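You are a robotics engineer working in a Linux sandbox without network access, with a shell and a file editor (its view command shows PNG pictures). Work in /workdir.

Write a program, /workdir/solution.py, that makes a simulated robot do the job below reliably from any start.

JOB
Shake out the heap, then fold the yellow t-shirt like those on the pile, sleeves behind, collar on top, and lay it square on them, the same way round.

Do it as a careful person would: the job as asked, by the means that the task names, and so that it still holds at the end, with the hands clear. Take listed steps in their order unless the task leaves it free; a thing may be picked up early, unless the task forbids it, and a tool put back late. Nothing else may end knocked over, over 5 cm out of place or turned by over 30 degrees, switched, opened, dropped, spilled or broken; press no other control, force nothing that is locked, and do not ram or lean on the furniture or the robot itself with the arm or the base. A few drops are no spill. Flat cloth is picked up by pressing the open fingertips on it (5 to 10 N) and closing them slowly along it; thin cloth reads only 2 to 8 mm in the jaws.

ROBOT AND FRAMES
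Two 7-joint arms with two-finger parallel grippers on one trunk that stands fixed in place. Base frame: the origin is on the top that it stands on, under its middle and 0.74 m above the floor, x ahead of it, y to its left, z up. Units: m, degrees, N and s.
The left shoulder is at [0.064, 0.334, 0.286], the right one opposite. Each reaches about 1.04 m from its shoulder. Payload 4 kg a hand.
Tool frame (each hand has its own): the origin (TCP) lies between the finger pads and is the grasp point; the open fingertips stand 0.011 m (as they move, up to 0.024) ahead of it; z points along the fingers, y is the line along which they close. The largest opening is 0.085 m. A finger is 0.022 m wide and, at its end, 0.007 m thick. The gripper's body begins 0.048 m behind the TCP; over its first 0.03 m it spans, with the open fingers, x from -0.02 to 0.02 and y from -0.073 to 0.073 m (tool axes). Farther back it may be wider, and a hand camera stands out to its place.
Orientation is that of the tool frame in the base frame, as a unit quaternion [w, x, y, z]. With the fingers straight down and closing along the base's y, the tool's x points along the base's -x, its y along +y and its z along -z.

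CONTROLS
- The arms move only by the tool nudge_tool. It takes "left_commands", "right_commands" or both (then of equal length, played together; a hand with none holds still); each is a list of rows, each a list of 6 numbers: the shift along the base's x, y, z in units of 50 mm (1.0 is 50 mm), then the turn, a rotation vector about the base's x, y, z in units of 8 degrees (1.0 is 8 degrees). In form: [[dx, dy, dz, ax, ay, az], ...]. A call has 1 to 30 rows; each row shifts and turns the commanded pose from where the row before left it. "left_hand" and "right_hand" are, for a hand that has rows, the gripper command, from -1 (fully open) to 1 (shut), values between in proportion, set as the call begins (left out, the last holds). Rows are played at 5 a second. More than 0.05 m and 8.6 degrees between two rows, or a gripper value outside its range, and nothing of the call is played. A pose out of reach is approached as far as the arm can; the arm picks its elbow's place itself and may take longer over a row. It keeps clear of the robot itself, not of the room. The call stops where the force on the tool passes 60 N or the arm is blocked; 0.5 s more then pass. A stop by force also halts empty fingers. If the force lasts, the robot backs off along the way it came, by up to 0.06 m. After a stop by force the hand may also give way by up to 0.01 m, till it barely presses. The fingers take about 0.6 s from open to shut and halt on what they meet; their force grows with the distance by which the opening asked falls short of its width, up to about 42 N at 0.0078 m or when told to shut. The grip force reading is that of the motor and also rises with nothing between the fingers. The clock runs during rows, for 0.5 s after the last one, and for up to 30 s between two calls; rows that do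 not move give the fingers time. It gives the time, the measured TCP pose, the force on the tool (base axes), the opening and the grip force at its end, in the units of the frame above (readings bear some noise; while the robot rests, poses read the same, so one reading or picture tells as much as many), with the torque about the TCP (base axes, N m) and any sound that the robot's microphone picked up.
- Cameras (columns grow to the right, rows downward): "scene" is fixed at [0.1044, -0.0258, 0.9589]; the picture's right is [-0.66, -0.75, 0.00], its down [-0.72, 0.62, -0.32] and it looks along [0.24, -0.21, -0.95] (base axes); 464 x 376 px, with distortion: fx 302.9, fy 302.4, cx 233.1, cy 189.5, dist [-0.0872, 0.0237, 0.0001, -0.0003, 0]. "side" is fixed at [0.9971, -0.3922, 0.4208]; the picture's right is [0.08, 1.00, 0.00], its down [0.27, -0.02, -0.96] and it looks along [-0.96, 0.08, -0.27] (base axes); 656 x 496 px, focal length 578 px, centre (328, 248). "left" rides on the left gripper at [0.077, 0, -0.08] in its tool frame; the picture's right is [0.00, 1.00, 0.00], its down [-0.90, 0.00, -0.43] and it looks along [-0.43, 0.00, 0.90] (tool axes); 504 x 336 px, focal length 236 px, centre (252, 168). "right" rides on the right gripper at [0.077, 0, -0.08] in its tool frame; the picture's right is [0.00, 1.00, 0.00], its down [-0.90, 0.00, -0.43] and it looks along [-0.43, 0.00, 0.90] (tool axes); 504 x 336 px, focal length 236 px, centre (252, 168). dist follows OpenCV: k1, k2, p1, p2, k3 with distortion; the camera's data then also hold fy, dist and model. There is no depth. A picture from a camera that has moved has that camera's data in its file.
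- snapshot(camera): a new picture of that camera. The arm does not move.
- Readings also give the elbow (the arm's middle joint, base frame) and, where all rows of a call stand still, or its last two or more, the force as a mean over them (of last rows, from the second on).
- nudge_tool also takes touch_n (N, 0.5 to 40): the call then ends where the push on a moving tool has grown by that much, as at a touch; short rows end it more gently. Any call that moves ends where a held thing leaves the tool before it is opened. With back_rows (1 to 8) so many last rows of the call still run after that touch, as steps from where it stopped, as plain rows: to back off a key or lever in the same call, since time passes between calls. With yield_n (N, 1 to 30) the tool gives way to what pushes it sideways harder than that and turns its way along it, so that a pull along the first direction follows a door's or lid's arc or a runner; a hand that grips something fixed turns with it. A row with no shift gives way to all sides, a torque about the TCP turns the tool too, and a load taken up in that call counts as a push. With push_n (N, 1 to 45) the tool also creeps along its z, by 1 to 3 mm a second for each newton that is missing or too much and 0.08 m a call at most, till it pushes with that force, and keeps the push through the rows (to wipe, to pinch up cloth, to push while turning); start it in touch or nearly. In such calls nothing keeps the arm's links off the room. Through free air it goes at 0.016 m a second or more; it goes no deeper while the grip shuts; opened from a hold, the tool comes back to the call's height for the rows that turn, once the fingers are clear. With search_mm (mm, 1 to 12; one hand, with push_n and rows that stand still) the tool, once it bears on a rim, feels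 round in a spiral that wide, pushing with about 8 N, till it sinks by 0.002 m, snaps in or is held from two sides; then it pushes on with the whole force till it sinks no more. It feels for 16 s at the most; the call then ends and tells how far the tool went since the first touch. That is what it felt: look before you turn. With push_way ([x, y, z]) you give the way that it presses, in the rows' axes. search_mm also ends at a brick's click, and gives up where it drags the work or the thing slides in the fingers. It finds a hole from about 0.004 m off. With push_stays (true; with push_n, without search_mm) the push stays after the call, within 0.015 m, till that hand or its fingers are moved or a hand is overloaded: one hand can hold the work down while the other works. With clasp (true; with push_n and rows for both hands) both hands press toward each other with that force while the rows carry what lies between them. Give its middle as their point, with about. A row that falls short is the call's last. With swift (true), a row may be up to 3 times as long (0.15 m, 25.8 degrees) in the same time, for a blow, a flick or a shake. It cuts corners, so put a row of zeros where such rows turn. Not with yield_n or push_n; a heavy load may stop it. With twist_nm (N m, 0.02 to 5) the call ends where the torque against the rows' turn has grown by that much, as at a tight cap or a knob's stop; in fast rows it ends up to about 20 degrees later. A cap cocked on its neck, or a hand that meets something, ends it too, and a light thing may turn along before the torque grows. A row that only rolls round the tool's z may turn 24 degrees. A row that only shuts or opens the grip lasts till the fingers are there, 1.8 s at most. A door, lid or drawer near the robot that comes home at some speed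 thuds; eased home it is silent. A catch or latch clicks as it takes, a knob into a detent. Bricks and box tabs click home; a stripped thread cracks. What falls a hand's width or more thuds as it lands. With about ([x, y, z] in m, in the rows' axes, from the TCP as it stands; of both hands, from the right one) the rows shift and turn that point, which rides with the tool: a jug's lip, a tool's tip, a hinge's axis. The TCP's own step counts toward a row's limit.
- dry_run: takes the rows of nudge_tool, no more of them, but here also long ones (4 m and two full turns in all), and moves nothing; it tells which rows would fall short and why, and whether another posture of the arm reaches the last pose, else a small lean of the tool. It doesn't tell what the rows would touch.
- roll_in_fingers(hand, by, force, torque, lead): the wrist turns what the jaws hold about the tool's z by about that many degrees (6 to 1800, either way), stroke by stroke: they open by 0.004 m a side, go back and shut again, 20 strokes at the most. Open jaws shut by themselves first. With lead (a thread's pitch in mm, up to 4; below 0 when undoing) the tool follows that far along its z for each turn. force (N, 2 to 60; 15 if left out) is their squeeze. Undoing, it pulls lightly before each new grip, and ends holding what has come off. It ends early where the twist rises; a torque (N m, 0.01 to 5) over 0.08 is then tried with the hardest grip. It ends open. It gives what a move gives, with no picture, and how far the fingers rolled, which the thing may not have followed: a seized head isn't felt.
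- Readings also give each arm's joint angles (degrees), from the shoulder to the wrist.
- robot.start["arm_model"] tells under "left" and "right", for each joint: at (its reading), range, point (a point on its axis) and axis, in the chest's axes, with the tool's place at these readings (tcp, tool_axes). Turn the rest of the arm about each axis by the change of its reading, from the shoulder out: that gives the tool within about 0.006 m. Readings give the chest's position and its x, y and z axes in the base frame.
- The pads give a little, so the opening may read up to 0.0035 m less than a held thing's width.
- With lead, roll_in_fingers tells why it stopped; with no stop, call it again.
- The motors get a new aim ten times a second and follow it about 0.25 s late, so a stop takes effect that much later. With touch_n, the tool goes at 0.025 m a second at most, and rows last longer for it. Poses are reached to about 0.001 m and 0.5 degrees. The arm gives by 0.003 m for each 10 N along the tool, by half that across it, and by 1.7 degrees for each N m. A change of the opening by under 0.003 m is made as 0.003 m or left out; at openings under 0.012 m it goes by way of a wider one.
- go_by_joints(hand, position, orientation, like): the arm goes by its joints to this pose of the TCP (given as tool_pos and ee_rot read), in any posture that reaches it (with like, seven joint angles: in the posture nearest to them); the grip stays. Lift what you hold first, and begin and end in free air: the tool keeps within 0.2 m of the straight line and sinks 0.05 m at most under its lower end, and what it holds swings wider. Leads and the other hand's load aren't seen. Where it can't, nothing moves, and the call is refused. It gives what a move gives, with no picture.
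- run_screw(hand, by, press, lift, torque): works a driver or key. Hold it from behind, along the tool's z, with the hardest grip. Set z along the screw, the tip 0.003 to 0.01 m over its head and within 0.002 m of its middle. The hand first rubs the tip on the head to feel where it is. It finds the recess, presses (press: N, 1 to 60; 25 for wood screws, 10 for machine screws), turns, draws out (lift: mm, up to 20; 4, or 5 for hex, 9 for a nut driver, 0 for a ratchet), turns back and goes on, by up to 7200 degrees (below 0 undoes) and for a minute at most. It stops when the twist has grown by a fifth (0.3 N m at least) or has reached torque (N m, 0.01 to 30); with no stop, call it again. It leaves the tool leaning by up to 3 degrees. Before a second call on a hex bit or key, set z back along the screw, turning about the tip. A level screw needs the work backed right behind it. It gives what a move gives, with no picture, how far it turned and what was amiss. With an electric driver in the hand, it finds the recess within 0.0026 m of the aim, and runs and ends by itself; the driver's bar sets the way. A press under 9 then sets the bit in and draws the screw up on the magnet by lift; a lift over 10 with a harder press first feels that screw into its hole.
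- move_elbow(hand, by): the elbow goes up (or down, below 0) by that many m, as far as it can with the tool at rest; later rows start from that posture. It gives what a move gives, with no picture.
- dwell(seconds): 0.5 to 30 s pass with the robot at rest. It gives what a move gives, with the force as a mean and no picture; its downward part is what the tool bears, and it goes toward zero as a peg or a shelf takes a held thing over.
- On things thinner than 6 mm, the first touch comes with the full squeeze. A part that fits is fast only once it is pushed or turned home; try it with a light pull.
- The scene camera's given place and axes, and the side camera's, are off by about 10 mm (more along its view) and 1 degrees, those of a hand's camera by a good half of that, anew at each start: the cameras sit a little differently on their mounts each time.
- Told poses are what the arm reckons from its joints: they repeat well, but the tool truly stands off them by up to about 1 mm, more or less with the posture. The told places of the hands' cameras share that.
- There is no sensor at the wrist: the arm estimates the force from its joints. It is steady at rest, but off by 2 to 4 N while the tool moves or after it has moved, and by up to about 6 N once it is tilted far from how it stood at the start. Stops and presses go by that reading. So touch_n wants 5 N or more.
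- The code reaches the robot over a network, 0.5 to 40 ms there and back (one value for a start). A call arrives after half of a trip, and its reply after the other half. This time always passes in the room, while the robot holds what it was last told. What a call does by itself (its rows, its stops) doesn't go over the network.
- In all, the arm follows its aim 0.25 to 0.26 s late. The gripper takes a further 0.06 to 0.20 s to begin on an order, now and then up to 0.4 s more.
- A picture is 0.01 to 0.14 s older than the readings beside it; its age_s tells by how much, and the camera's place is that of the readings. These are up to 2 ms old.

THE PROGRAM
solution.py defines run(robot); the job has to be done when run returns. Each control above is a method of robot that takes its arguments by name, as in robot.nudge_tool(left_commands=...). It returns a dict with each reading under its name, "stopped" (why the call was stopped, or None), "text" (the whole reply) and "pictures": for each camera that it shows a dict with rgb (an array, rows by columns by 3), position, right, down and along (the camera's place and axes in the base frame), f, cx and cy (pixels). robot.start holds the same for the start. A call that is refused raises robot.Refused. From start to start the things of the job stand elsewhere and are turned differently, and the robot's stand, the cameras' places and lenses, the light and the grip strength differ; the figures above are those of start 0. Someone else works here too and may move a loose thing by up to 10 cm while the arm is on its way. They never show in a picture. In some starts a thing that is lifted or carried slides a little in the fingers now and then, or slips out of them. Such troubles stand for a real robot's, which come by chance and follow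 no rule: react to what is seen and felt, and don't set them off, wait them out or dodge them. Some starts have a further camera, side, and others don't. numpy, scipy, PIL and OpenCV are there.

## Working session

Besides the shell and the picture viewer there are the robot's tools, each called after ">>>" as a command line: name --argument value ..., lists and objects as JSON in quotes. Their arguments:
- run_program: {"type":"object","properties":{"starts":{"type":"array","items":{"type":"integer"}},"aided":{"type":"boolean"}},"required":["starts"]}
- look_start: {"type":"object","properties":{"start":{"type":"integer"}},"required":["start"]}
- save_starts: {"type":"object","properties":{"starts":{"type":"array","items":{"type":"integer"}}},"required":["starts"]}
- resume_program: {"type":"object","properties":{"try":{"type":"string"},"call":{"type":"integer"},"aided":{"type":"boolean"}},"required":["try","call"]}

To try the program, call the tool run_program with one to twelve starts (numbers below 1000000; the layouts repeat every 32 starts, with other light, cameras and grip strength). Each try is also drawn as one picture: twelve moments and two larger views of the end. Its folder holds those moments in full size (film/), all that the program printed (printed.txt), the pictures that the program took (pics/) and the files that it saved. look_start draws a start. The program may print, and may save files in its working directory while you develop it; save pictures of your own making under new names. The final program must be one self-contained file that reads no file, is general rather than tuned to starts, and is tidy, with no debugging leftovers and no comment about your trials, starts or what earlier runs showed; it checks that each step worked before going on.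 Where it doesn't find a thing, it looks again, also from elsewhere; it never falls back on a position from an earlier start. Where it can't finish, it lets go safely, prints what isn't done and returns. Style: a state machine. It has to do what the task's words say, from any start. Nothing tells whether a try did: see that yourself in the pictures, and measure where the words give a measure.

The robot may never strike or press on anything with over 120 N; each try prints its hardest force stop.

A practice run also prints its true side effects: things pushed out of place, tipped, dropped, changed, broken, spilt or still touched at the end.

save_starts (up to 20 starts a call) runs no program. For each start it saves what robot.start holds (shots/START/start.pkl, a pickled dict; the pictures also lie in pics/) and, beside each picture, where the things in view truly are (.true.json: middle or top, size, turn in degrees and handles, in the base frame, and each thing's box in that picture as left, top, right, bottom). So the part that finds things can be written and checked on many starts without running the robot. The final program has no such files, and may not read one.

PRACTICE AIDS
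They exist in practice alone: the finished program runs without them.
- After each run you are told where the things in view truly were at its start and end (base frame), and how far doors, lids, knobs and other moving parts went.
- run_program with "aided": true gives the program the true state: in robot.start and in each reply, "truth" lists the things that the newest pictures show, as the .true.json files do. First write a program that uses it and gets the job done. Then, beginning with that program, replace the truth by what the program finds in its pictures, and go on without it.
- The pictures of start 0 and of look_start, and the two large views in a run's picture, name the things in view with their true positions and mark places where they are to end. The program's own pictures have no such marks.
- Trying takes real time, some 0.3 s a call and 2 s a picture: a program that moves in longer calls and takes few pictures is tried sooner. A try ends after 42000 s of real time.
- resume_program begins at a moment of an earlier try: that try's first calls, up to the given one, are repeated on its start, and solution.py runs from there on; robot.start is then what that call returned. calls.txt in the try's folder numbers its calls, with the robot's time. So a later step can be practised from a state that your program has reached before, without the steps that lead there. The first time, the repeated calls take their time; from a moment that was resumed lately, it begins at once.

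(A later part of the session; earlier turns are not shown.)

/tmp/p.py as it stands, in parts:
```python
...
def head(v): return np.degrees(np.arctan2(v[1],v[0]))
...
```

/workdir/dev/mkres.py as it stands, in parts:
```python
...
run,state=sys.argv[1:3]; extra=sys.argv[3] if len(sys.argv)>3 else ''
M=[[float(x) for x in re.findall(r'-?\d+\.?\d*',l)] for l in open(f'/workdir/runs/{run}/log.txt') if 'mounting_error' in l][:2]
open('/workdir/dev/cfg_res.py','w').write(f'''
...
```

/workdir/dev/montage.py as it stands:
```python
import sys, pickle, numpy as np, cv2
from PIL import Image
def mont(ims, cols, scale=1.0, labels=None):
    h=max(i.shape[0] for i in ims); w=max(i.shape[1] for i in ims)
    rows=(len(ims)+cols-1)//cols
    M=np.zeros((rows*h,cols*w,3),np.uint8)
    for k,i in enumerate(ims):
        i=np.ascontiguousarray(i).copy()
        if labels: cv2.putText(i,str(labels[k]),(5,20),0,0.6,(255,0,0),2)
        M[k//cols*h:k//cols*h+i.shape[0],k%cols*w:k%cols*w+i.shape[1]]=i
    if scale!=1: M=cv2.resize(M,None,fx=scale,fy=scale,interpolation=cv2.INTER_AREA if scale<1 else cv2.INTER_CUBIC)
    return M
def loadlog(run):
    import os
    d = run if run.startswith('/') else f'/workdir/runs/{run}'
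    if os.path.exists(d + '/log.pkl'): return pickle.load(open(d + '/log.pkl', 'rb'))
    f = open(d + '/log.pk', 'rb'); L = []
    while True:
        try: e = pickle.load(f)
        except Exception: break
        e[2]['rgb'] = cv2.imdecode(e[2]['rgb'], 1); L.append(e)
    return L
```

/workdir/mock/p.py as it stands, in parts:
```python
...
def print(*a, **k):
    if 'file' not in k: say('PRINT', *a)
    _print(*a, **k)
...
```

```bash
cd /workdir; cat > dev/jl.py <<'E'
"""jl.py hand STATES run... : joints and elbow per call"""
import sys,re
h,states=sys.argv[1],tuple(sys.argv[2].split(','))
for run in sys.argv[3:]:
    print(run); head=None
    for l in open(f'/workdir/runs/{run}/log.txt'):
        m=re.match(r'(\d+) (\w+) (nudge|elbow|joints|dwell) (\d+)',l)
        if m: head=m; continue
        if l.startswith(f'      {h} ') and head and head[2].startswith(states):
            g=re.findall(r'\[[^\]]*\]',l); s=' '.join((g[0],g[1],g[3],g[4])).replace(',','')
            if s!=globals().get('last'): print('  ',head[1],head[2][:6],head[3][:3],s)
            last=s
E
python3 dev/jl.py l TAKE_SH,LAND,FOLD_H,INSP 024_start42 024_start48 024_start39 024_start53 | cut -c1-110 | awk '!/^   [0-9]+ INSPEC/ || n++<99' | head -120; grep -h "leant\|hardest press" runs/024_*/log.txt | sort | uniq -c; for r in runs/024_* runs/017_*; do echo -n "$r "; grep -o " e \[[-0-9.]*" $r/log.txt | cut -c5- | sort -g | head -1; done
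```

```text
024_start42
   167 TAKE_S nud [0.3 0.336 0.336] [0 11 0] [-35 -20 -19 112 -10 77 18] [-0.06 0.25 0.68]
   169 TAKE_S elb [0.3 0.336 0.336] [0 11 0] [-35 -21 -19 112 -10 77 18] [-0.07 0.25 0.68]
   170 TAKE_S joi [0.3 0.336 0.336] [0 11 0] [-35 -20 -19 112 -10 77 18] [-0.06 0.25 0.68]
   173 TAKE_S nud [0.492 -0.002 0.072] [112 -8 -3] [-118 -67 -105 75 -66 92 -104] [0.23 -0.02 0.44]
   175 TAKE_S elb [0.492 -0.002 0.073] [112 -8 -3] [-138 -48 -159 76 -24 66 -127] [0.29 0.11 0.56]
   176 TAKE_S nud [0.491 -0.0 0.006] [112 -8 -3] [-134 -56 -151 78 -35 62 -119] [0.29 0.07 0.52]
   178 TAKE_S nud [0.492 -0.001 0.001] [112 -8 -3] [-134 -56 -151 78 -35 61 -119] [0.29 0.06 0.52]
   179 TAKE_S nud [0.491 -0.004 0.003] [112 -8 -4] [-134 -56 -151 78 -36 62 -118] [0.29 0.07 0.52]
   180 TAKE_S nud [0.479 0.0 0.057] [109 -3 -10] [-134 -45 -152 89 -38 54 -110] [0.26 0.1 0.58]
   182 TAKE_S nud [0.348 -0.011 0.513] [94 29 -16] [-87 2 -147 76 18 77 -154] [0.04 0.34 0.71]
   184 LAND nud [0.212 0.384 0.513] [119 33 -2] [-138 45 -170 93 23 101 -142] [-0.17 0.52 0.58]
   186 LAND elb [0.212 0.385 0.513] [119 33 -2] [-138 45 -170 93 23 101 -142] [-0.17 0.52 0.58]
   189 LAND nud [0.206 0.38 0.494] [119 33 -2] [-136 47 -172 97 23 100 -144] [-0.18 0.53 0.57]
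   357 TAKE_S nud [0.3 0.337 0.336] [0 11 0] [-37 -21 -20 112 -11 77 19] [-0.06 0.24 0.68]
   359 TAKE_S elb [0.3 0.336 0.336] [0 11 0] [-37 -21 -20 112 -11 77 19] [-0.06 0.24 0.68]
   363 TAKE_S nud [0.489 0.002 0.073] [111 -8 -3] [-118 -67 -104 76 -66 92 -102] [0.23 -0.02 0.44]
   365 TAKE_S elb [0.489 0.001 0.072] [111 -8 -3] [-144 -47 -169 77 -17 64 -131] [0.3 0.13 0.57]
   366 TAKE_S nud [0.491 0.002 0.007] [111 -9 -3] [-139 -54 -160 78 -27 59 -123] [0.3 0.09 0.53]
   368 TAKE_S nud [0.491 0.003 0.001] [111 -8 -3] [-138 -54 -159 79 -28 58 -122] [0.3 0.09 0.53]
   369 TAKE_S nud [0.489 -0.001 0.003] [111 -9 -3] [-139 -54 -159 78 -28 59 -122] [0.31 0.09 0.53]
   370 TAKE_S nud [0.48 0.004 0.052] [107 -4 -10] [-134 -46 -150 90 -40 55 -106] [0.26 0.1 0.58]
   372 TAKE_S nud [0.495 0.002 0.016] [110 -3 -2] [-129 -54 -146 81 -36 58 -118] [0.26 0.06 0.53]
   374 TAKE_S nud [0.494 0.001 0.016] [111 -4 -2] [-129 -54 -146 81 -36 58 -118] [0.26 0.05 0.53]
   376 TAKE_S nud [0.53 0.004 0.1] [111 -4 -2] [-132 -51 -144 70 -32 72 -121] [0.27 0.08 0.55]
   378 TAKE_S nud [0.3 0.336 0.336] [0 11 0] [-121 26 -143 112 20 79 -25] [-0.05 0.47 0.67]
   382 TAKE_S nud [0.498 0.0 0.073] [110 -9 -3] [-122 -62 -117 72 -56 85 -106] [0.24 0.0 0.48]
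   384 TAKE_S elb [0.497 -0.0 0.072] [109 -9 -3] [-146 -48 -172 74 -14 65 -131] [0.31 0.14 0.57]
   385 TAKE_S nud [0.498 0.001 0.006] [109 -9 -3] [-140 -54 -162 76 -25 60 -123] [0.31 0.1 0.53]
   387 TAKE_S nud [0.499 0.001 0.0] [109 -8 -3] [-140 -55 -162 77 -25 59 -123] [0.31 0.1 0.53]
   388 TAKE_S nud [0.497 -0.002 0.003] [109 -8 -3] [-140 -55 -162 76 -26 59 -122] [0.31 0.1 0.53]
   389 TAKE_S nud [0.487 0.003 0.052] [106 -4 -10] [-136 -46 -153 88 -38 55 -107] [0.27 0.1 0.57]
   391 TAKE_S nud [0.362 -0.002 0.507] [91 28 -17] [-92 3 -148 77 15 75 -147] [0.04 0.35 0.71]
   393 LAND nud [0.213 0.387 0.506] [118 34 -3] [-138 46 -170 94 23 99 -141] [-0.18 0.52 0.58]
   398 LAND nud [0.208 0.381 0.482] [118 33 -2] [-138 48 -170 99 22 97 -142] [-0.18 0.52 0.57]
   553 TAKE_S nud [0.3 0.335 0.336] [0 11 0] [-8 -19 -3 113 -2 75 5] [-0.08 0.32 0.68]
   559 TAKE_S nud [0.49 -0.013 0.072] [108 -9 -2] [45 49 20 74 -23 67 -127] [0.29 0.11 0.56]
   561 TAKE_S nud [0.49 -0.014 0.006] [107 -9 -3] [44 54 18 76 -25 60 -125] [0.31 0.1 0.53]
   563 TAKE_S nud [0.49 -0.015 0.001] [108 -8 -3] [44 55 18 77 -25 58 -125] [0.31 0.1 0.53]
   564 TAKE_S nud [0.488 -0.018 0.003] [107 -9 -3] [44 55 18 76 -26 59 -125] [0.31 0.1 0.53]
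   565 TAKE_S nud [0.481 -0.011 0.056] [104 -4 -10] [42 44 15 88 -28 50 -117] [0.28 0.14 0.59]
   567 TAKE_S nud [0.35 -0.013 0.509] [89 27 -18] [63 -3 2 78 15 76 -149] [0.05 0.35 0.71]
   569 LAND nud [0.212 0.386 0.508] [119 34 -2] [42 -46 5 94 22 102 -146] [-0.16 0.54 0.58]
   571 LAND elb [0.212 0.386 0.509] [119 34 -2] [42 -46 5 94 22 102 -146] [-0.16 0.54 0.58]
   574 LAND nud [0.386 0.483 0.275] [119 9 -16] [82 -48 75 102 33 82 -130] [0.03 0.64 0.57]
   577 LAND nud [0.211 0.386 0.51] [119 33 -2] [38 -46 6 94 20 101 -142] [-0.17 0.52 0.58]
   579 LAND nud [0.215 0.388 0.506] [119 33 -2] [38 -46 7 95 20 99 -142] [-0.18 0.52 0.58]
   581 LAND dwe [0.215 0.388 0.505] [119 33 -2] [38 -46 7 95 20 99 -142] [-0.18 0.52 0.58]
   583 LAND nud [0.389 0.485 0.271] [119 9 -16] [82 -48 76 102 32 80 -129] [0.03 0.64 0.57]
   586 FOLD_H nud [0.189 0.374 0.066] [101 -16 -12] [98 -53 97 143 47 59 -142] [0.12 0.66 0.54]
   588 FOLD_H nud [0.19 0.375 0.066] [101 -16 -12] [98 -53 97 143 47 59 -142] [0.12 0.66 0.55]
   590 FOLD_H nud [0.165 0.36 0.15] [101 -10 -9] [111 7 149 143 -5 57 -59] [0.06 0.27 0.7]
   592 INSPEC nud [0.299 0.338 0.337] [0 11 0] [137 23 162 113 -12 79 27] [-0.05 0.2 0.67]
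   593 INSPEC joi [0.3 0.338 0.336] [0 11 0] [-14 -19 -6 113 -4 76 8] [-0.08 0.3 0.68]
   594 INSPEC joi [0.3 0.338 0.336] [0 11 0] [-14 -19 -6 112 -4 76 8] [-0.08 0.3 0.68]
024_start48
   214 TAKE_S nud [0.3 0.268 0.336] [0 11 0] [3 -18 -10 111 -1 75 -13] [-0.07 0.34 0.69]
   220 TAKE_S nud [0.488 0.012 0.073] [110 -8 -3] [42 47 19 79 -23 64 -127] [0.29 0.13 0.57]
   222 TAKE_S nud [0.488 0.012 0.007] [110 -9 -3] [42 52 17 81 -25 57 -125] [0.31 0.11 0.54]
   224 TAKE_S nud [0.487 0.011 0.002] [110 -9 -3] [42 53 17 81 -25 56 -125] [0.32 0.11 0.54]
   225 TAKE_S nud [0.487 0.009 0.003] [110 -9 -3] [42 53 17 81 -25 57 -125] [0.32 0.11 0.54]
   226 TAKE_S nud [0.477 0.013 0.056] [107 -3 -10] [39 42 14 92 -28 48 -117] [0.28 0.16 0.6]
   228 TAKE_S nud [0.344 0.005 0.514] [92 29 -17] [60 -5 -1 79 16 77 -153] [0.04 0.37 0.7]
   230 LAND nud [0.276 0.358 0.512] [76 23 -24] [66 -46 28 88 16 99 -109] [-0.05 0.61 0.58]
   235 LAND nud [0.471 0.311 0.279] [76 -4 -17] [122 -45 90 88 28 85 -106] [0.22 0.57 0.59]
   238 LAND nud [0.275 0.358 0.513] [76 23 -24] [65 -45 28 88 15 99 -108] [-0.06 0.6 0.59]
   240 LAND nud [0.262 0.362 0.514] [76 23 -24] [64 -46 27 88 15 100 -108] [-0.07 0.6 0.58]
   242 LAND elb [0.262 0.362 0.514] [76 23 -24] [64 -46 26 88 15 100 -108] [-0.07 0.6 0.58]
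   245 LAND nud [0.456 0.314 0.28] [76 -4 -18] [119 -44 89 91 26 85 -105] [0.21 0.58 0.59]
   248 FOLD_H nud [0.245 0.366 0.066] [58 -8 -1] [112 -45 98 144 54 54 -116] [0.18 0.6 0.59]
   252 FOLD_H nud [0.187 0.38 0.152] [59 -4 -2] [100 -62 47 144 36 88 -133] [0.13 0.69 0.49]
   254 INSPEC nud [0.19 0.409 0.18] [57 -4 -2] [94 -66 43 138 34 98 -125] [0.1 0.71 0.46]
024_start39
   195 TAKE_S nud [0.3 0.324 0.336] [0 11 0] [-1 -19 -1 113 0 75 0] [-0.08 0.33 0.68]
   201 TAKE_S nud [0.484 0.009 0.071] [111 -9 -3] [44 47 22 79 -26 65 -126] [0.29 0.12 0.57]
   203 TAKE_S nud [0.483 0.009 0.008] [110 -8 -3] [44 52 21 82 -28 57 -123] [0.3 0.1 0.54]
   205 TAKE_S nud [0.485 0.009 0.001] [110 -8 -3] [44 53 21 82 -28 56 -123] [0.31 0.1 0.54]
   206 TAKE_S nud [0.482 0.005 0.003] [110 -8 -4] [44 53 20 82 -28 56 -123] [0.31 0.1 0.54]
   207 TAKE_S nud [0.472 0.011 0.055] [107 -3 -10] [42 42 18 93 -30 49 -115] [0.27 0.14 0.6]
   209 TAKE_S nud [0.34 0.004 0.514] [92 29 -17] [64 -5 2 79 17 78 -154] [0.05 0.37 0.7]
   211 LAND nud [0.255 0.398 0.514] [100 31 -13] [63 -48 16 90 26 104 -134] [-0.08 0.61 0.57]
   213 LAND elb [0.255 0.398 0.514] [100 31 -13] [63 -48 16 90 26 103 -134] [-0.08 0.61 0.57]
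   216 LAND nud [0.451 0.434 0.279] [100 3 -18] [104 -57 74 91 41 92 -126] [0.16 0.67 0.52]
   219 FOLD_H nud [0.222 0.393 0.067] [82 -9 -5] [102 -62 83 144 57 72 -142] [0.15 0.69 0.49]
   221 FOLD_H nud [0.222 0.392 0.066] [82 -9 -5] [102 -62 83 144 57 72 -143] [0.15 0.69 0.49]
   223 FOLD_H nud [0.163 0.383 0.152] [82 -10 -5] [79 -45 61 143 31 73 -123] [0.01 0.62 0.59]
   225 INSPEC nud [0.3 0.326 0.336] [0 11 0] [107 -46 36 114 37 102 -71] [0.15 0.62 0.58]
   226 INSPEC elb [0.3 0.326 0.337] [0 11 0] [4 -19 2 113 1 76 -2] [-0.08 0.34 0.68]
024_start53
   276 TAKE_S nud [0.3 0.269 0.336] [0 11 0] [-32 -22 -30 111 -12 77 5] [-0.08 0.25 0.68]
   282 TAKE_S nud [0.489 0.002 0.072] [106 -9 -3] [28 48 -9 75 -1 64 -140] [0.34 0.19 0.57]
   284 TAKE_S nud [0.488 0.001 0.007] [106 -9 -2] [29 53 -9 78 0 55 -140] [0.36 0.17 0.54]
   286 TAKE_S nud [0.488 0.001 0.001] [106 -8 -2] [29 53 -8 78 0 54 -140] [0.36 0.17 0.54]
   287 TAKE_S nud [0.488 -0.001 0.003] [105 -8 -3] [29 53 -9 79 0 54 -140] [0.36 0.17 0.54]
   288 TAKE_S nud [0.477 0.004 0.055] [102 -5 -10] [24 44 -13 89 -3 47 -133] [0.33 0.22 0.59]
   290 TAKE_S nud [0.346 0.008 0.513] [88 27 -19] [23 -6 -29 79 6 75 -140] [0.02 0.36 0.7]
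   292 LAND nud [0.233 0.352 0.513] [91 28 -17] [28 -41 21 92 1 96 -99] [-0.18 0.46 0.61]
   294 LAND elb [0.234 0.352 0.513] [91 28 -17] [28 -40 21 92 1 96 -99] [-0.18 0.46 0.61]
   297 LAND nud [0.434 0.357 0.279] [92 1 -18] [31 23 72 97 -36 89 -45] [0.21 0.25 0.67]
   300 FOLD_H nud [0.203 0.351 0.068] [73 -16 -3] [37 28 63 144 -31 44 -20] [0.23 0.21 0.65]
   302 FOLD_H nud [0.203 0.351 0.067] [73 -16 -3] [37 29 63 144 -31 44 -20] [0.23 0.21 0.65]
   304 FOLD_H nud [0.159 0.35 0.152] [74 -13 -3] [-16 -5 -2 142 -1 57 -60] [0.02 0.32 0.7]
   306 INSPEC nud [0.3 0.271 0.336] [0 11 0] [3 -18 -10 112 0 75 -13] [-0.07 0.34 0.69]
    104       # hardest press of base, trunk or arm so far: 34 N
      2       # hardest press of base, trunk or arm so far: 35 N
      1       # hardest press of base, trunk or arm so far: 50 N
     98       # hardest press of base, trunk or arm so far: 52 N
      1       # the left forearm leant on something, up to 14 N
      1       # the left forearm leant on something, up to 15 N
      1       # the left forearm leant on something, up to 36 N
      1       # the left forearm leant on something, up to 45 N
      1       # the left forearm leant on something, up to 50 N
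      1       # the left forearm leant on something, up to 53 N
      1       # the left forearm leant on something, up to 7 N
runs/024_start39 -0.14
runs/024_start40 -0.14
runs/024_start42 -0.18
runs/024_start46 -0.14
runs/024_start48 -0.14
runs/024_start49 -0.15
runs/024_start53 -0.18
runs/024_start56 -0.14
runs/017_start12 -0.14
runs/017_start13 -0.15
runs/017_start15 -0.14
runs/017_start18 -0.14
runs/017_start23 -0.14
runs/017_start5 -0.15
runs/017_start6 -0.14
```

```bash
cd /workdir; python3 dev/jl.py l SURVEY 024_start48 | sed -n '4,40p' | awk 'NR%3==1 || NR>30' | cut -c1-110; grep -n "leant" -B4 runs/024_start42/log.txt | grep -v "snap\|truth\|pile \[\|      r \|so far" | cut -c1-150 | tail -14; python3 dev/endv.py 024_start42 >/dev/null; cat dev/kin.py | head -90; grep -n "e \[-0.1[45]" -B2 runs/024_start39/log.txt | grep -v snap | cut -c1-140 | head
```

```text
   259 SURVEY nud [0.194 0.408 0.187] [55 -3 -2] [94 -65 42 137 34 98 -122] [0.09 0.71 0.47]
   274 SURVEY nud [0.194 0.407 0.188] [54 -3 -2] [94 -65 42 137 34 98 -121] [0.09 0.71 0.47]
   289 SURVEY nud [0.197 0.404 0.191] [53 -3 -2] [95 -64 42 136 34 98 -120] [0.1 0.71 0.47]
   304 SURVEY nud [0.197 0.403 0.192] [52 -3 -2] [95 -64 42 136 34 98 -120] [0.1 0.7 0.47]
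   319 SURVEY nud [0.2 0.399 0.195] [51 -3 -2] [96 -64 42 135 33 98 -119] [0.11 0.7 0.48]
   334 SURVEY nud [0.3 0.267 0.336] [0 11 0] [128 -48 37 113 39 106 -90] [0.26 0.57 0.57]
   890 SURVEY nud [0.299 0.268 0.335] [0 11 0] [39 -19 13 112 9 76 -28] [-0.04 0.42 0.68]
--
1407-404 RECOVER nudge 13  t 455.2 real 4645 stop None
1408-      l [0.496, 0.304, 0.35] [-90, -1, -60] 0.0852 [-1.9, 2.4, 0.3] [-40, 97, -160, 81, 62, 113, 27] e [0.37, 0.61, 0.23]
1410:      # the left forearm leant on something, up to 53 N
--
2095-   > hem_on_pile (array([ 0.021, -0.003,  0.207]), 'slant', np.float64(-0.0006))
2096-577 LAND nudge 12  t 669.7 real 6193 stop None
2097-      l [0.211, 0.386, 0.51] [119, 33, -2] 0.0032 [0.6, 2.1, 0.2] [38, -46, 6, 94, 20, 101, -142] e [-0.17, 0.52, 0.58]
2099:      # the left forearm leant on something, up to 7 N
--
2119-   > moved None
2120-583 LAND nudge 12  t 676.1 real 6254 stop None
2121-      l [0.389, 0.485, 0.271] [119, 9, -16] 0.0032 [0.1, 1.4, 0.3] [82, -48, 76, 102, 32, 80, -129] e [0.03, 0.64, 0.57]
2123:      # the left forearm leant on something, up to 14 N
import pickle, numpy as np
from scipy.spatial.transform import Rotation as Rot
AM=pickle.load(open('/workdir/shots/0/start.pkl','rb'))['arm_model']
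CH=np.array([0,0,0.2859])
R0 = Rot.from_quat([1, 0, 0, 0])
def orient(yaw, tx, ty):
    return Rot.from_rotvec([ty, -tx, 0], degrees=True) * Rot.from_euler("z", yaw, degrees=True) * R0
def rodr(a,t):
    K=np.array([[0,-a[2],a[1]],[a[2],0,-a[0]],[-a[1],a[0],0]])
    return np.eye(3)+np.sin(t)*K+(1-np.cos(t))*K@K
class Arm:
    def __init__(s,h):
        m=AM[h]; s.q0=np.radians(m['at']); s.lim=np.radians(m['range']); s.pt=np.array(m['point'])+CH
        s.ax=np.array(m['axis']); s.ax/=np.linalg.norm(s.ax,axis=1)[:,None]
        s.tcp=np.array(m['tcp'])+CH; s.R=Rot.from_matrix(np.array(m['tool_axes']).T).as_matrix()
    def fk(s,q):
        R=np.eye(3); t=np.zeros(3); P=[];A=[]
        for i in range(7):
            P.append(R@s.pt[i]+t); A.append(R@s.ax[i])
            r=rodr(s.ax[i],q[i]-s.q0[i]); t=t+R@(s.pt[i]-r@s.pt[i]); R=R@r
        return R@s.tcp+t,R@s.R,np.array(P),np.array(A)
    def step(s,q,p,R,ref=None,k=0.0,w=None,iters=4,damp=1e-4):
        for _ in range(iters):
            x,Q,P,A=s.fk(q)
            e=np.r_[p-x,0.3*Rot.from_matrix(R@Q.T).as_rotvec()]
            J=np.r_[np.cross(A,x-P).T,0.3*A.T]
            W=np.ones(7) if w is None else np.array(w,float)
            for _ in range(3):
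                Jp=(W[:,None]*J.T)@np.linalg.inv((J*W)@J.T+damp*np.eye(6))
                dq=Jp@e
                if ref is not None: dq+=(np.eye(7)-Jp@J)@(k*(ref-q)*(W>0))
                bad=((q+dq<s.lim[:,0])|(q+dq>s.lim[:,1]))&(W>0)&((q<=s.lim[:,0]+1e-6)|(q>=s.lim[:,1]-1e-6))
                if not bad.any(): break
                W=W*~bad
            dq*=min(1,0.3/max(1e-9,np.abs(dq).max()))
            q=np.clip(q+dq,s.lim[:,0],s.lim[:,1])
        return q
ARMS={h:Arm(h) for h in('left','right')}
12-      truth [[0.293, -0.072, 0.002], [0.323, -0.117, 0.002], [0.315, -0.25, 0.001], [0.242, -0.126, 0.005]] [0.298, -0.174, 0.058] 0.16 0
13-5 CALIBRATE nudge 5  t 5.6 real 6 stop None
14:      l [0.31, 0.249, 0.329] [0, 25, 0] 0.0852 [-0.3, 1.9, -0.9] [-15, -30, -23, 121, -9, 62, -5] e [-0.14, 0.28, 0.65]
```

```bash
cd /workdir; wc -l dev/final.py; sed -n 1,420p dev/final.py
```

```text
1316 dev/final.py
"""Shake out a heaped t-shirt, fold it, and lay it on the pile of folded shirts.

The job is a state machine (class Job):

  CALIBRATE   find how each hand's camera sits on its mount
  SURVEY      find the shirt and the pile
  PICK_UP     take the heap anywhere, lift it and shake it out
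  REGRASP     hand over hand, take the lowest point, until two corners are held
  LAY_OUT     shake the shirt between the hands, draw it onto the table, read its outline
  TAKE_TIPS   take both sleeve tips; laying it out by them bares the hem
  TAKE_HEM    take both hem corners
  TURN_OVER   if it would come to lie face up: lay it crosswise and change hands
  DRAPE       lay it flat and face down, hem toward the robot
  FOLD_LEFT, FOLD_RIGHT   fold each side with its sleeve onto the back
  DRAW_IN     slide the strip so that its shoulders lie on the table
  TAKE_SHOULDERS   lift it by them until it hangs free
  LAND        lay its lower half on the pile
  FOLD_HALF   fold the upper half back over that, collar on top
  INSPECT     compare it with the pile
  RECOVER     after a setback, begin again from what is still held

Lengths are in m and angles in degrees. A pose is [x, y, z, yaw, lean x, lean y]: the place of
the fingertips, the heading of the hand's camera side (the jaws close at right angles to it),
and how far the fingers point away from straight down, toward x and toward y.
"""
from collections import Counter
from contextlib import suppress
from enum import Enum, auto
from itertools import combinations

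import cv2
import numpy as np
from scipy import ndimage
from scipy.optimize import least_squares
from scipy.spatial.transform import Rotation

# The robot and its table.
HANDS = ("left", "right")
SIGN = {"left": 1, "right": -1}
OTHER = {"left": "right", "right": "left"}
SHOULDER = {"left": np.array([0.06, 0.33, 0.286]), "right": np.array([0.06, -0.33, 0.286])}
TIP_AHEAD = 0.024       # shut fingertips ahead of the TCP
WRIST_BEHIND = 0.334    # wrist behind the fingertips
BASE_CLEARANCE = 0.082  # from a fingertip to the axis of an arm's base
OPEN = 0.085
EMPTY = 0.0008          # shut jaws that read less than this hold nothing
FREE_ROWS = 212         # rows of a hand's picture that its own fingers leave free
TABLE_FRONT = 0.55
TABLE_RIGHT = -0.38
HANG_X = 0.44           # the shirt is hung up here, on the middle line, over the table
TIME_LIMIT = 900.0
ROUND_TIME = 280.0      # from picking the shirt up to laying it on the pile

# The shirt, lying flat: u across it, v from the hem toward the collar.
HEM, ARMPIT, CUFF = (0.175, 0.0), (0.173, 0.285), (0.214, 0.283)
TIP, SHOULDER_SEAM, NECK = (0.253, 0.385), (0.15, 0.443), (0.056, 0.478)
PRINT_AREA = 0.004      # of the blue dots on its chest
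SHOULDER_U = 0.082      # the folded shirt is carried by its shoulders, this far from its middle
SHOULDER_SLOPE = {"left": 18, "right": 24}
ALL_LAYERS = 0.0025     # jaws that hold the body and a flap of it read at least this
HANGING = 0.435         # how far it then hangs down
CLOTH_STIFFNESS = 230   # N/m, between two hands

# The pile.
PILE_TOP = 0.041
CARRY_HEIGHT = PILE_TOP + HANGING + 0.034
HEM_ON_PILE = -0.08     # with its hem at this v of the pile, the shirt's fold comes to the far edge


class Setback(Exception):
    """A step did not work, but the job can be taken up again."""


class GiveUp(Exception):
    """The job cannot be finished."""


# ---------------------------------------------------------------- geometry

def unit(heading):
    return np.array([np.cos(np.radians(heading)), np.sin(np.radians(heading))])


def heading_of(vector):
    return np.degrees(np.arctan2(vector[1], vector[0]))


def nearest_angle(angle, near, period=360):
    return near + (angle - near + period / 2) % period - period / 2


def pose(x, y, z, yaw=0.0, lean_x=0.0, lean_y=0.0):
    return np.array([x, y, z, yaw, lean_x, lean_y], float)


def raised(place, by):
    return place + pose(0, 0, by)


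def at_height(place, z):
    return raised(place, z - place[2])


def orientation(place):
    lean = Rotation.from_rotvec([place[5], -place[4], 0], degrees=True)
    return lean * Rotation.from_euler("xz", [180, place[3]], degrees=True)


def finger_axis(place):
    return orientation(place).apply([0, 0, 1])


def wrist_of(place):
    return place[:3] - WRIST_BEHIND * finger_axis(place)


def level(hand, x, y, z, lean=88):
    """A pose with the fingers about level, pointing at the other hand's side, camera on top."""
    return pose(x, y, z, -90 * SIGN[hand], 0, -lean * SIGN[hand])


def beyond_reach(hand, place):
    """By how much the wrist would be too near to its shoulder or too far from it."""
    distance = np.linalg.norm(wrist_of(place) - SHOULDER[hand])
    return max(0.255 - distance, distance - 0.7, 0)


def leaned_into_reach(hand, place, heading):
    """The pose, leaned along a heading as little as brings it within reach, or as near as may be."""
    leaned = [place + pose(0, 0, 0, 0, *(lean * unit(heading))) for lean in sorted(range(-27, 28, 3), key=abs)]
    return min(leaned, key=lambda place: beyond_reach(hand, place))


def pinch_pose(hand, point, closing):
    """A reachable pose at a point of the table whose jaws close about along a heading."""
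    toward = heading_of(point - SHOULDER[hand][:2])
    for off in (0, 20, -20, 40, -40, 60, -60, 90):
        yaw = nearest_angle(closing + off + 90, toward, 180)
        place = leaned_into_reach(hand, pose(*point, 0, yaw), yaw)
        if not beyond_reach(hand, place):
            return place
    raise Setback("the cloth lies out of reach")


class Frame:
    """Axes on the table: v along a heading, u to the left of it."""

    def __init__(self, origin, heading):
        self.origin, self.heading = np.array(origin, float), heading
        self.axes = np.array([unit(heading + 90), unit(heading)])

    def xy(self, uv):
        return self.origin + np.asarray(uv) @ self.axes

    def uv(self, xy):
        return (np.asarray(xy)[..., :2] - self.origin) @ self.axes.T

    def shifted(self, u, v, turn=0.0):
        return Frame(self.xy((u, v)), self.heading + turn)

    def pose(self, u, v, z, yaw=0.0, lean_u=0.0, lean_v=0.0):
        return pose(*self.xy((u, v)), z, self.heading + yaw, *(np.array([lean_u, lean_v]) @ self.axes))


# ---------------------------------------------------------------- seeing

def colour_ratios(picture):
    """Logarithms of red over green and of blue over green, and the green itself."""
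    rgb = cv2.GaussianBlur(picture["rgb"].astype(np.float32), (0, 0), 0.6) + 6
    return np.log(rgb[..., 0] / rgb[..., 1]), np.log(rgb[..., 2] / rgb[..., 1]), rgb[..., 1]


def yellow(picture):
    red, blue, green = colour_ratios(picture)
    plain = -blue - 1.5 * np.abs(red - 0.15) > 0.5
    glaring = (green > 225) & (-blue > 0.15) & (-blue > 3.5 * red) & (red > -0.05)
    return plain | glaring


def washed_out(picture):
    """Pixels clear of the fingers that are so bright that only a tinge of yellow is left."""
    red, blue, green = colour_ratios(picture)
    return (green > 230) & (blue < -0.04) & (np.abs(red - 0.01) < 0.06) & (np.indices(red.shape)[0] < FREE_ROWS)


def project(picture, points):
    """Columns and rows at which points show in a picture."""
    rays = points - picture["position"]
    scale = picture["f"] / np.maximum(rays @ picture["along"], 1e-3)
    return picture["cx"] + scale * (rays @ picture["right"]), picture["cy"] + scale * (rays @ picture["down"])


def rays_of(picture, columns, rows):
    """The rays through some pixels, each of length 1 along the camera's view."""
    return picture["along"] + (np.multiply.outer(columns - picture["cx"], picture["right"])
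                               + np.multiply.outer(rows - picture["cy"], picture["down"])) / picture["f"]


def remounted(picture, error):
    """The picture with its camera shifted (m) and turned (radians) in the camera's own axes."""
    names = "right", "down", "along"
    axes = np.array([picture[name] for name in names])
    turned = Rotation.from_rotvec(error[3:]).as_matrix().T @ axes
    return {**picture, **dict(zip(names, turned)), "position": picture["position"] + error[:3] @ axes}


def features(picture):
    """Pixels and descriptions of the distinct spots in a hand's picture, its own fingers left out."""
    grey = cv2.cvtColor(picture["rgb"], cv2.COLOR_RGB2GRAY)
    free = np.zeros_like(grey)
    free[:FREE_ROWS - 8] = free[:300, 185:320] = 1
    finder = cv2.SIFT_create(contrastThreshold=0.006, edgeThreshold=8, enable_precise_upscale=True)
    spots, descriptions = finder.detectAndCompute(grey, free)
    return np.array([spot.pt for spot in spots]), descriptions


def crossing(a, b, pixels_a, pixels_b):
    """By how much the rays through matching pixels of two pictures miss each other, and at what height."""
    rays_a, rays_b = rays_of(a, *pixels_a.T), rays_of(b, *pixels_b.T)
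    normals, baseline = np.cross(rays_a, rays_b), b["position"] - a["position"]
    sizes = np.linalg.norm(normals, axis=1) + 1e-9
    depths = np.sum(np.cross(baseline, rays_b) * normals, axis=1) / sizes ** 2
    return normals @ baseline / sizes, a["position"][2] + depths * rays_a[:, 2]


def mounting_error(pictures):
    """The shift and turn of a hand's camera with which its pictures of the table agree best, or None."""
    spots, pairs = [features(picture) for picture in pictures], []
    for a, b in combinations([index for index, (pixels, _) in enumerate(spots) if len(pixels) > 1], 2):
        found = np.array([(best.queryIdx, best.trainIdx)
                          for best, second in cv2.BFMatcher().knnMatch(spots[a][1], spots[b][1], k=2)
                          if best.distance < 0.8 * second.distance], int).reshape(-1, 2)
        pixels_a, pixels_b = spots[a][0][found[:, 0]], spots[b][0][found[:, 1]]
        miss, height = crossing(pictures[a], pictures[b], pixels_a, pixels_b)
        likely = (np.abs(miss) < 0.025) & (np.abs(height) < 0.12)
        pairs.append((a, b, pixels_a[likely], pixels_b[likely]))

    def misfits(error):
        """The error in parts of a usual one, then the misses in mm."""
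        views = [remounted(picture, error) for picture in pictures]
        return np.concatenate([error / np.repeat([0.005, 0.009], 3)]
                              + [1000 * crossing(views[a], views[b], *pixels)[0] for a, b, *pixels in pairs])

    error = np.zeros(6)
    for loss in ("soft_l1", "cauchy"):
        error = least_squares(misfits, error, loss=loss, x_scale=0.005).x
    return error if np.sum(np.abs(misfits(error)) < 1.5) > 60 else None


def largest_part(mask):
    labels, count = ndimage.label(mask)
    if count == 0:
        return mask
    return labels == 1 + np.argmax(np.bincount(labels.ravel())[1:])


class TopView:
    """A picture laid onto a level plane, as a grid over the table."""

    CELL = 0.002
    CORNER = np.array([-0.1, -0.55])
    SHAPE = (400, 650)

    def __init__(self, picture, height):
        cells = np.moveaxis(np.indices(self.SHAPE), 0, -1) * self.CELL + self.CORNER
        columns, rows = project(picture, np.dstack([cells, np.full(self.SHAPE, height)]))
        self.maps = columns.astype(np.float32), rows.astype(np.float32)

    def sample(self, image):
        return cv2.remap(image.astype(np.float32), *self.maps, cv2.INTER_LINEAR)

    def blob(self, mask):
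        """The largest patch of a picture's mask, on the grid and without holes."""
        patch = largest_part(ndimage.binary_opening(self.sample(mask) > 0.5, iterations=2))
        return ndimage.binary_fill_holes(patch)

    def points(self, cells):
        return np.argwhere(cells) * self.CELL + self.CORNER


class Shirt:
    """The yellow cloth as one picture shows it from above."""

    def __init__(self, picture, height=0.008):
        view = TopView(picture, height)
        cells = view.blob(yellow(picture))
        cells = ndimage.binary_dilation(cells, iterations=20, mask=cells | (view.sample(washed_out(picture)) > 0.5))
        self.cells = ndimage.binary_fill_holes(cells)
        self.points = view.points(self.cells)
        self.area = len(self.points) * TopView.CELL ** 2
        red, blue, _ = colour_ratios(picture)
        self.bluish = view.points((view.sample(blue - red) > 0.2) & self.cells)

    def shows_print(self, pile=None, part=0.25):
        """Whether a part of the print on the chest shows; blue that a pile may show through a gap is left out."""
        points = self.bluish[pile.gap(self.bluish) > 0.024] if pile else self.bluish
        return len(points) * TopView.CELL ** 2 > part * PRINT_AREA

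    def corner(self, near, outward, radius=0.06):
        """The point near a place that lies farthest along a heading, or None."""
        points = self.points[np.linalg.norm(self.points - near, axis=1) < radius]
        if len(points) < 30:
            return None
        reach = points @ unit(outward)
        tip = points[reach > reach.max() - 0.004].mean(axis=0)
        return tip + (reach.max() - tip @ unit(outward)) * unit(outward)

    def bare_hem(self):
        """The frame at the middle of the hem, if that lies free and straight at the far side; else None."""
        frame = Frame(self.points.mean(axis=0), 0)
        for _ in range(2):
            left, right = (self.corner(frame.origin, frame.heading + turn, np.inf) for turn in (45, -45))
            frame = Frame((left + right) / 2, heading_of(left - right) - 90)
        uv = frame.uv(self.points)
        behind = (np.abs(uv - (0, -0.06)) < (0.13, 0.045)).all(axis=1).sum() * TopView.CELL ** 2 / (0.26 * 0.09)
        straight = uv[:, 1].max() < 0.035 and behind > 0.95 and abs(frame.heading) < 31
        return frame if straight and abs(np.linalg.norm(left - right) - 2 * HEM[0]) < 0.03 else None

    def fit(self, outline, frame):
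        """Lay an outline on the cloth's edge, starting from a frame: the misfit and its frame."""
        gap = ndimage.distance_transform_edt(self.cells == ndimage.binary_erosion(self.cells))
        gap = np.minimum(gap * TopView.CELL, 0.04)
        dots = np.concatenate([np.linspace(a, b, int(np.linalg.norm(b - a) / 0.015) + 1, endpoint=False)
                               for a, b in zip(outline, outline[1:])])
        dots = dots[dots[:, 1] > 0.11]
        shifts = np.mgrid[-0.06:0.061:0.005, -0.11:0.031:0.005].reshape(2, -1).T
        best = np.inf, frame
        for turn in range(-18, 19, 2):
            turned = frame.shifted(0, 0, turn)
            places = turned.xy(shifts[:, None] + dots)
            cells = np.clip(np.rint((places - TopView.CORNER) / TopView.CELL), 0, np.array(TopView.SHAPE) - 1)
            misfit = gap[tuple(cells.astype(int).T)].T
            misfit = np.where(places[..., 0] > TABLE_FRONT + 0.03, np.minimum(misfit, 0.015), misfit).mean(axis=1)
            if misfit.min() < best[0]:
                best = misfit.min(), turned.shifted(*shifts[misfit.argmin()])
        return best

    def span(self, frame, v):
        """The least and the greatest u of the cloth at a v of a frame."""
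        uv = frame.uv(self.points)
        across = uv[np.abs(uv[:, 1] - v) < 0.003, 0]
        if len(across) == 0:
            raise Setback("the shirt is shorter than it should be")
        return np.array([across.min(), across.max()])

    def body_frame(self, heading):
        """The frame of cloth that lies along a heading, from the middle of its near end along its sides."""
        frame = Frame(self.points.mean(axis=0), heading)
        for _ in range(2):
            frame = frame.shifted(0, np.percentile(frame.uv(self.points)[:, 1], 0.5))
            stations = np.arange(0.04, 0.205, 0.01)
            slope, offset = np.polyfit(stations, [self.span(frame, v).mean() for v in stations], 1)
            frame = frame.shifted(offset, 0, np.degrees(np.arctan(slope)))
        return frame


def rectangle(points, heading):
    """The frame at the middle of the rectangle round some points, and its width and length."""
    angle = cv2.minAreaRect((points * 1000).astype(np.float32))[2]
    frame = Frame(points.mean(axis=0), nearest_angle(angle, heading, 90))
    low, high = np.percentile(frame.uv(points), [0.2, 99.8], axis=0)
    return frame.shifted(*(low + high) / 2), high - low


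def end_of(points, frame, u, sign=1):
    """The v at which the cloth ends, along a frame or against it, over a finger's width at a u."""
    uv = frame.uv(points)
    along = uv[np.abs(uv[:, 0] - u) < 0.011, 1]
    if len(along) == 0:
        raise Setback("the shirt is narrower than it should be")
    return sign * np.max(sign * along)


def shoulder_line(points, frame):
    """The frame midway between the shoulders of a strip that lies along a frame, and how far the left one leads."""
    uv = frame.uv(points)
    uv = uv[np.abs(uv[:, 0]) < 0.15]
    if np.sum(uv[:, 1] > ARMPIT[1]) < 4000:
        raise Setback("the shoulders are not where they should be")
    chest = uv[np.abs(uv[:, 1] - np.percentile(uv[:, 1], 99.5) + 0.06) < 0.015, 0]
    middle = np.percentile(chest, [0.5, 99.5]).mean()
    left, right = (end_of(points, frame, middle + sign * SHOULDER_U) for sign in (1, -1))
    return frame.shifted(middle, (left + right) / 2), (left - right) / 2


def seams(picture, frame):
    """How much dark lines show on the pile, where its collar would be if that lay along a frame."""
    view = TopView(picture, PILE_TOP)
    shade = np.log(view.sample(picture["rgb"].mean(axis=2)) + 8)
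    lines = np.maximum(cv2.GaussianBlur(shade, (0, 0), 4) - cv2.GaussianBlur(shade, (0, 0), 1), 0)
    collar = (np.abs(frame.uv(view.points(np.ones(view.SHAPE))) - (0, 0.06)) < (0.05, 0.022)).all(axis=1)
    return np.linalg.norm(lines.ravel()[collar])


class Pile:
    """The top shirt of the pile; its frame's v points away from the robot."""

    RIM = 0.012     # its shaded rim does not show in its colour

    def __init__(self, frame, size, collar_near=True):
        self.frame, self.size, self.collar_near = frame, size, collar_near

    def gap(self, points):
        """How far points of the table lie outside the pile; below zero on it."""
        out = np.abs(self.frame.uv(points)) - self.size / 2
        return np.linalg.norm(np.maximum(out, 0), axis=-1) + np.minimum(out.max(axis=-1), 0)

    @staticmethod
    def top(picture):
        """The points of the top shirt that a picture shows."""
        view = TopView(picture, PILE_TOP - 0.014)
        red, blue, _ = colour_ratios(picture)
        rows, columns = np.indices(red.shape)
        rays = rays_of(picture, columns, rows)
        y = picture["position"][1] + rays[..., 1] * picture["position"][2] / np.maximum(-rays[..., 2], 1e-3)
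        dyed = (red < -0.25) & (blue - red > 0.3) & (y > TABLE_RIGHT + 0.1)
        cells = view.blob(dyed)
        if cells.any():
            cells = view.blob(dyed & (np.abs(blue - np.median(view.sample(blue)[cells])) < 0.4))
        return view.points(cells)
```

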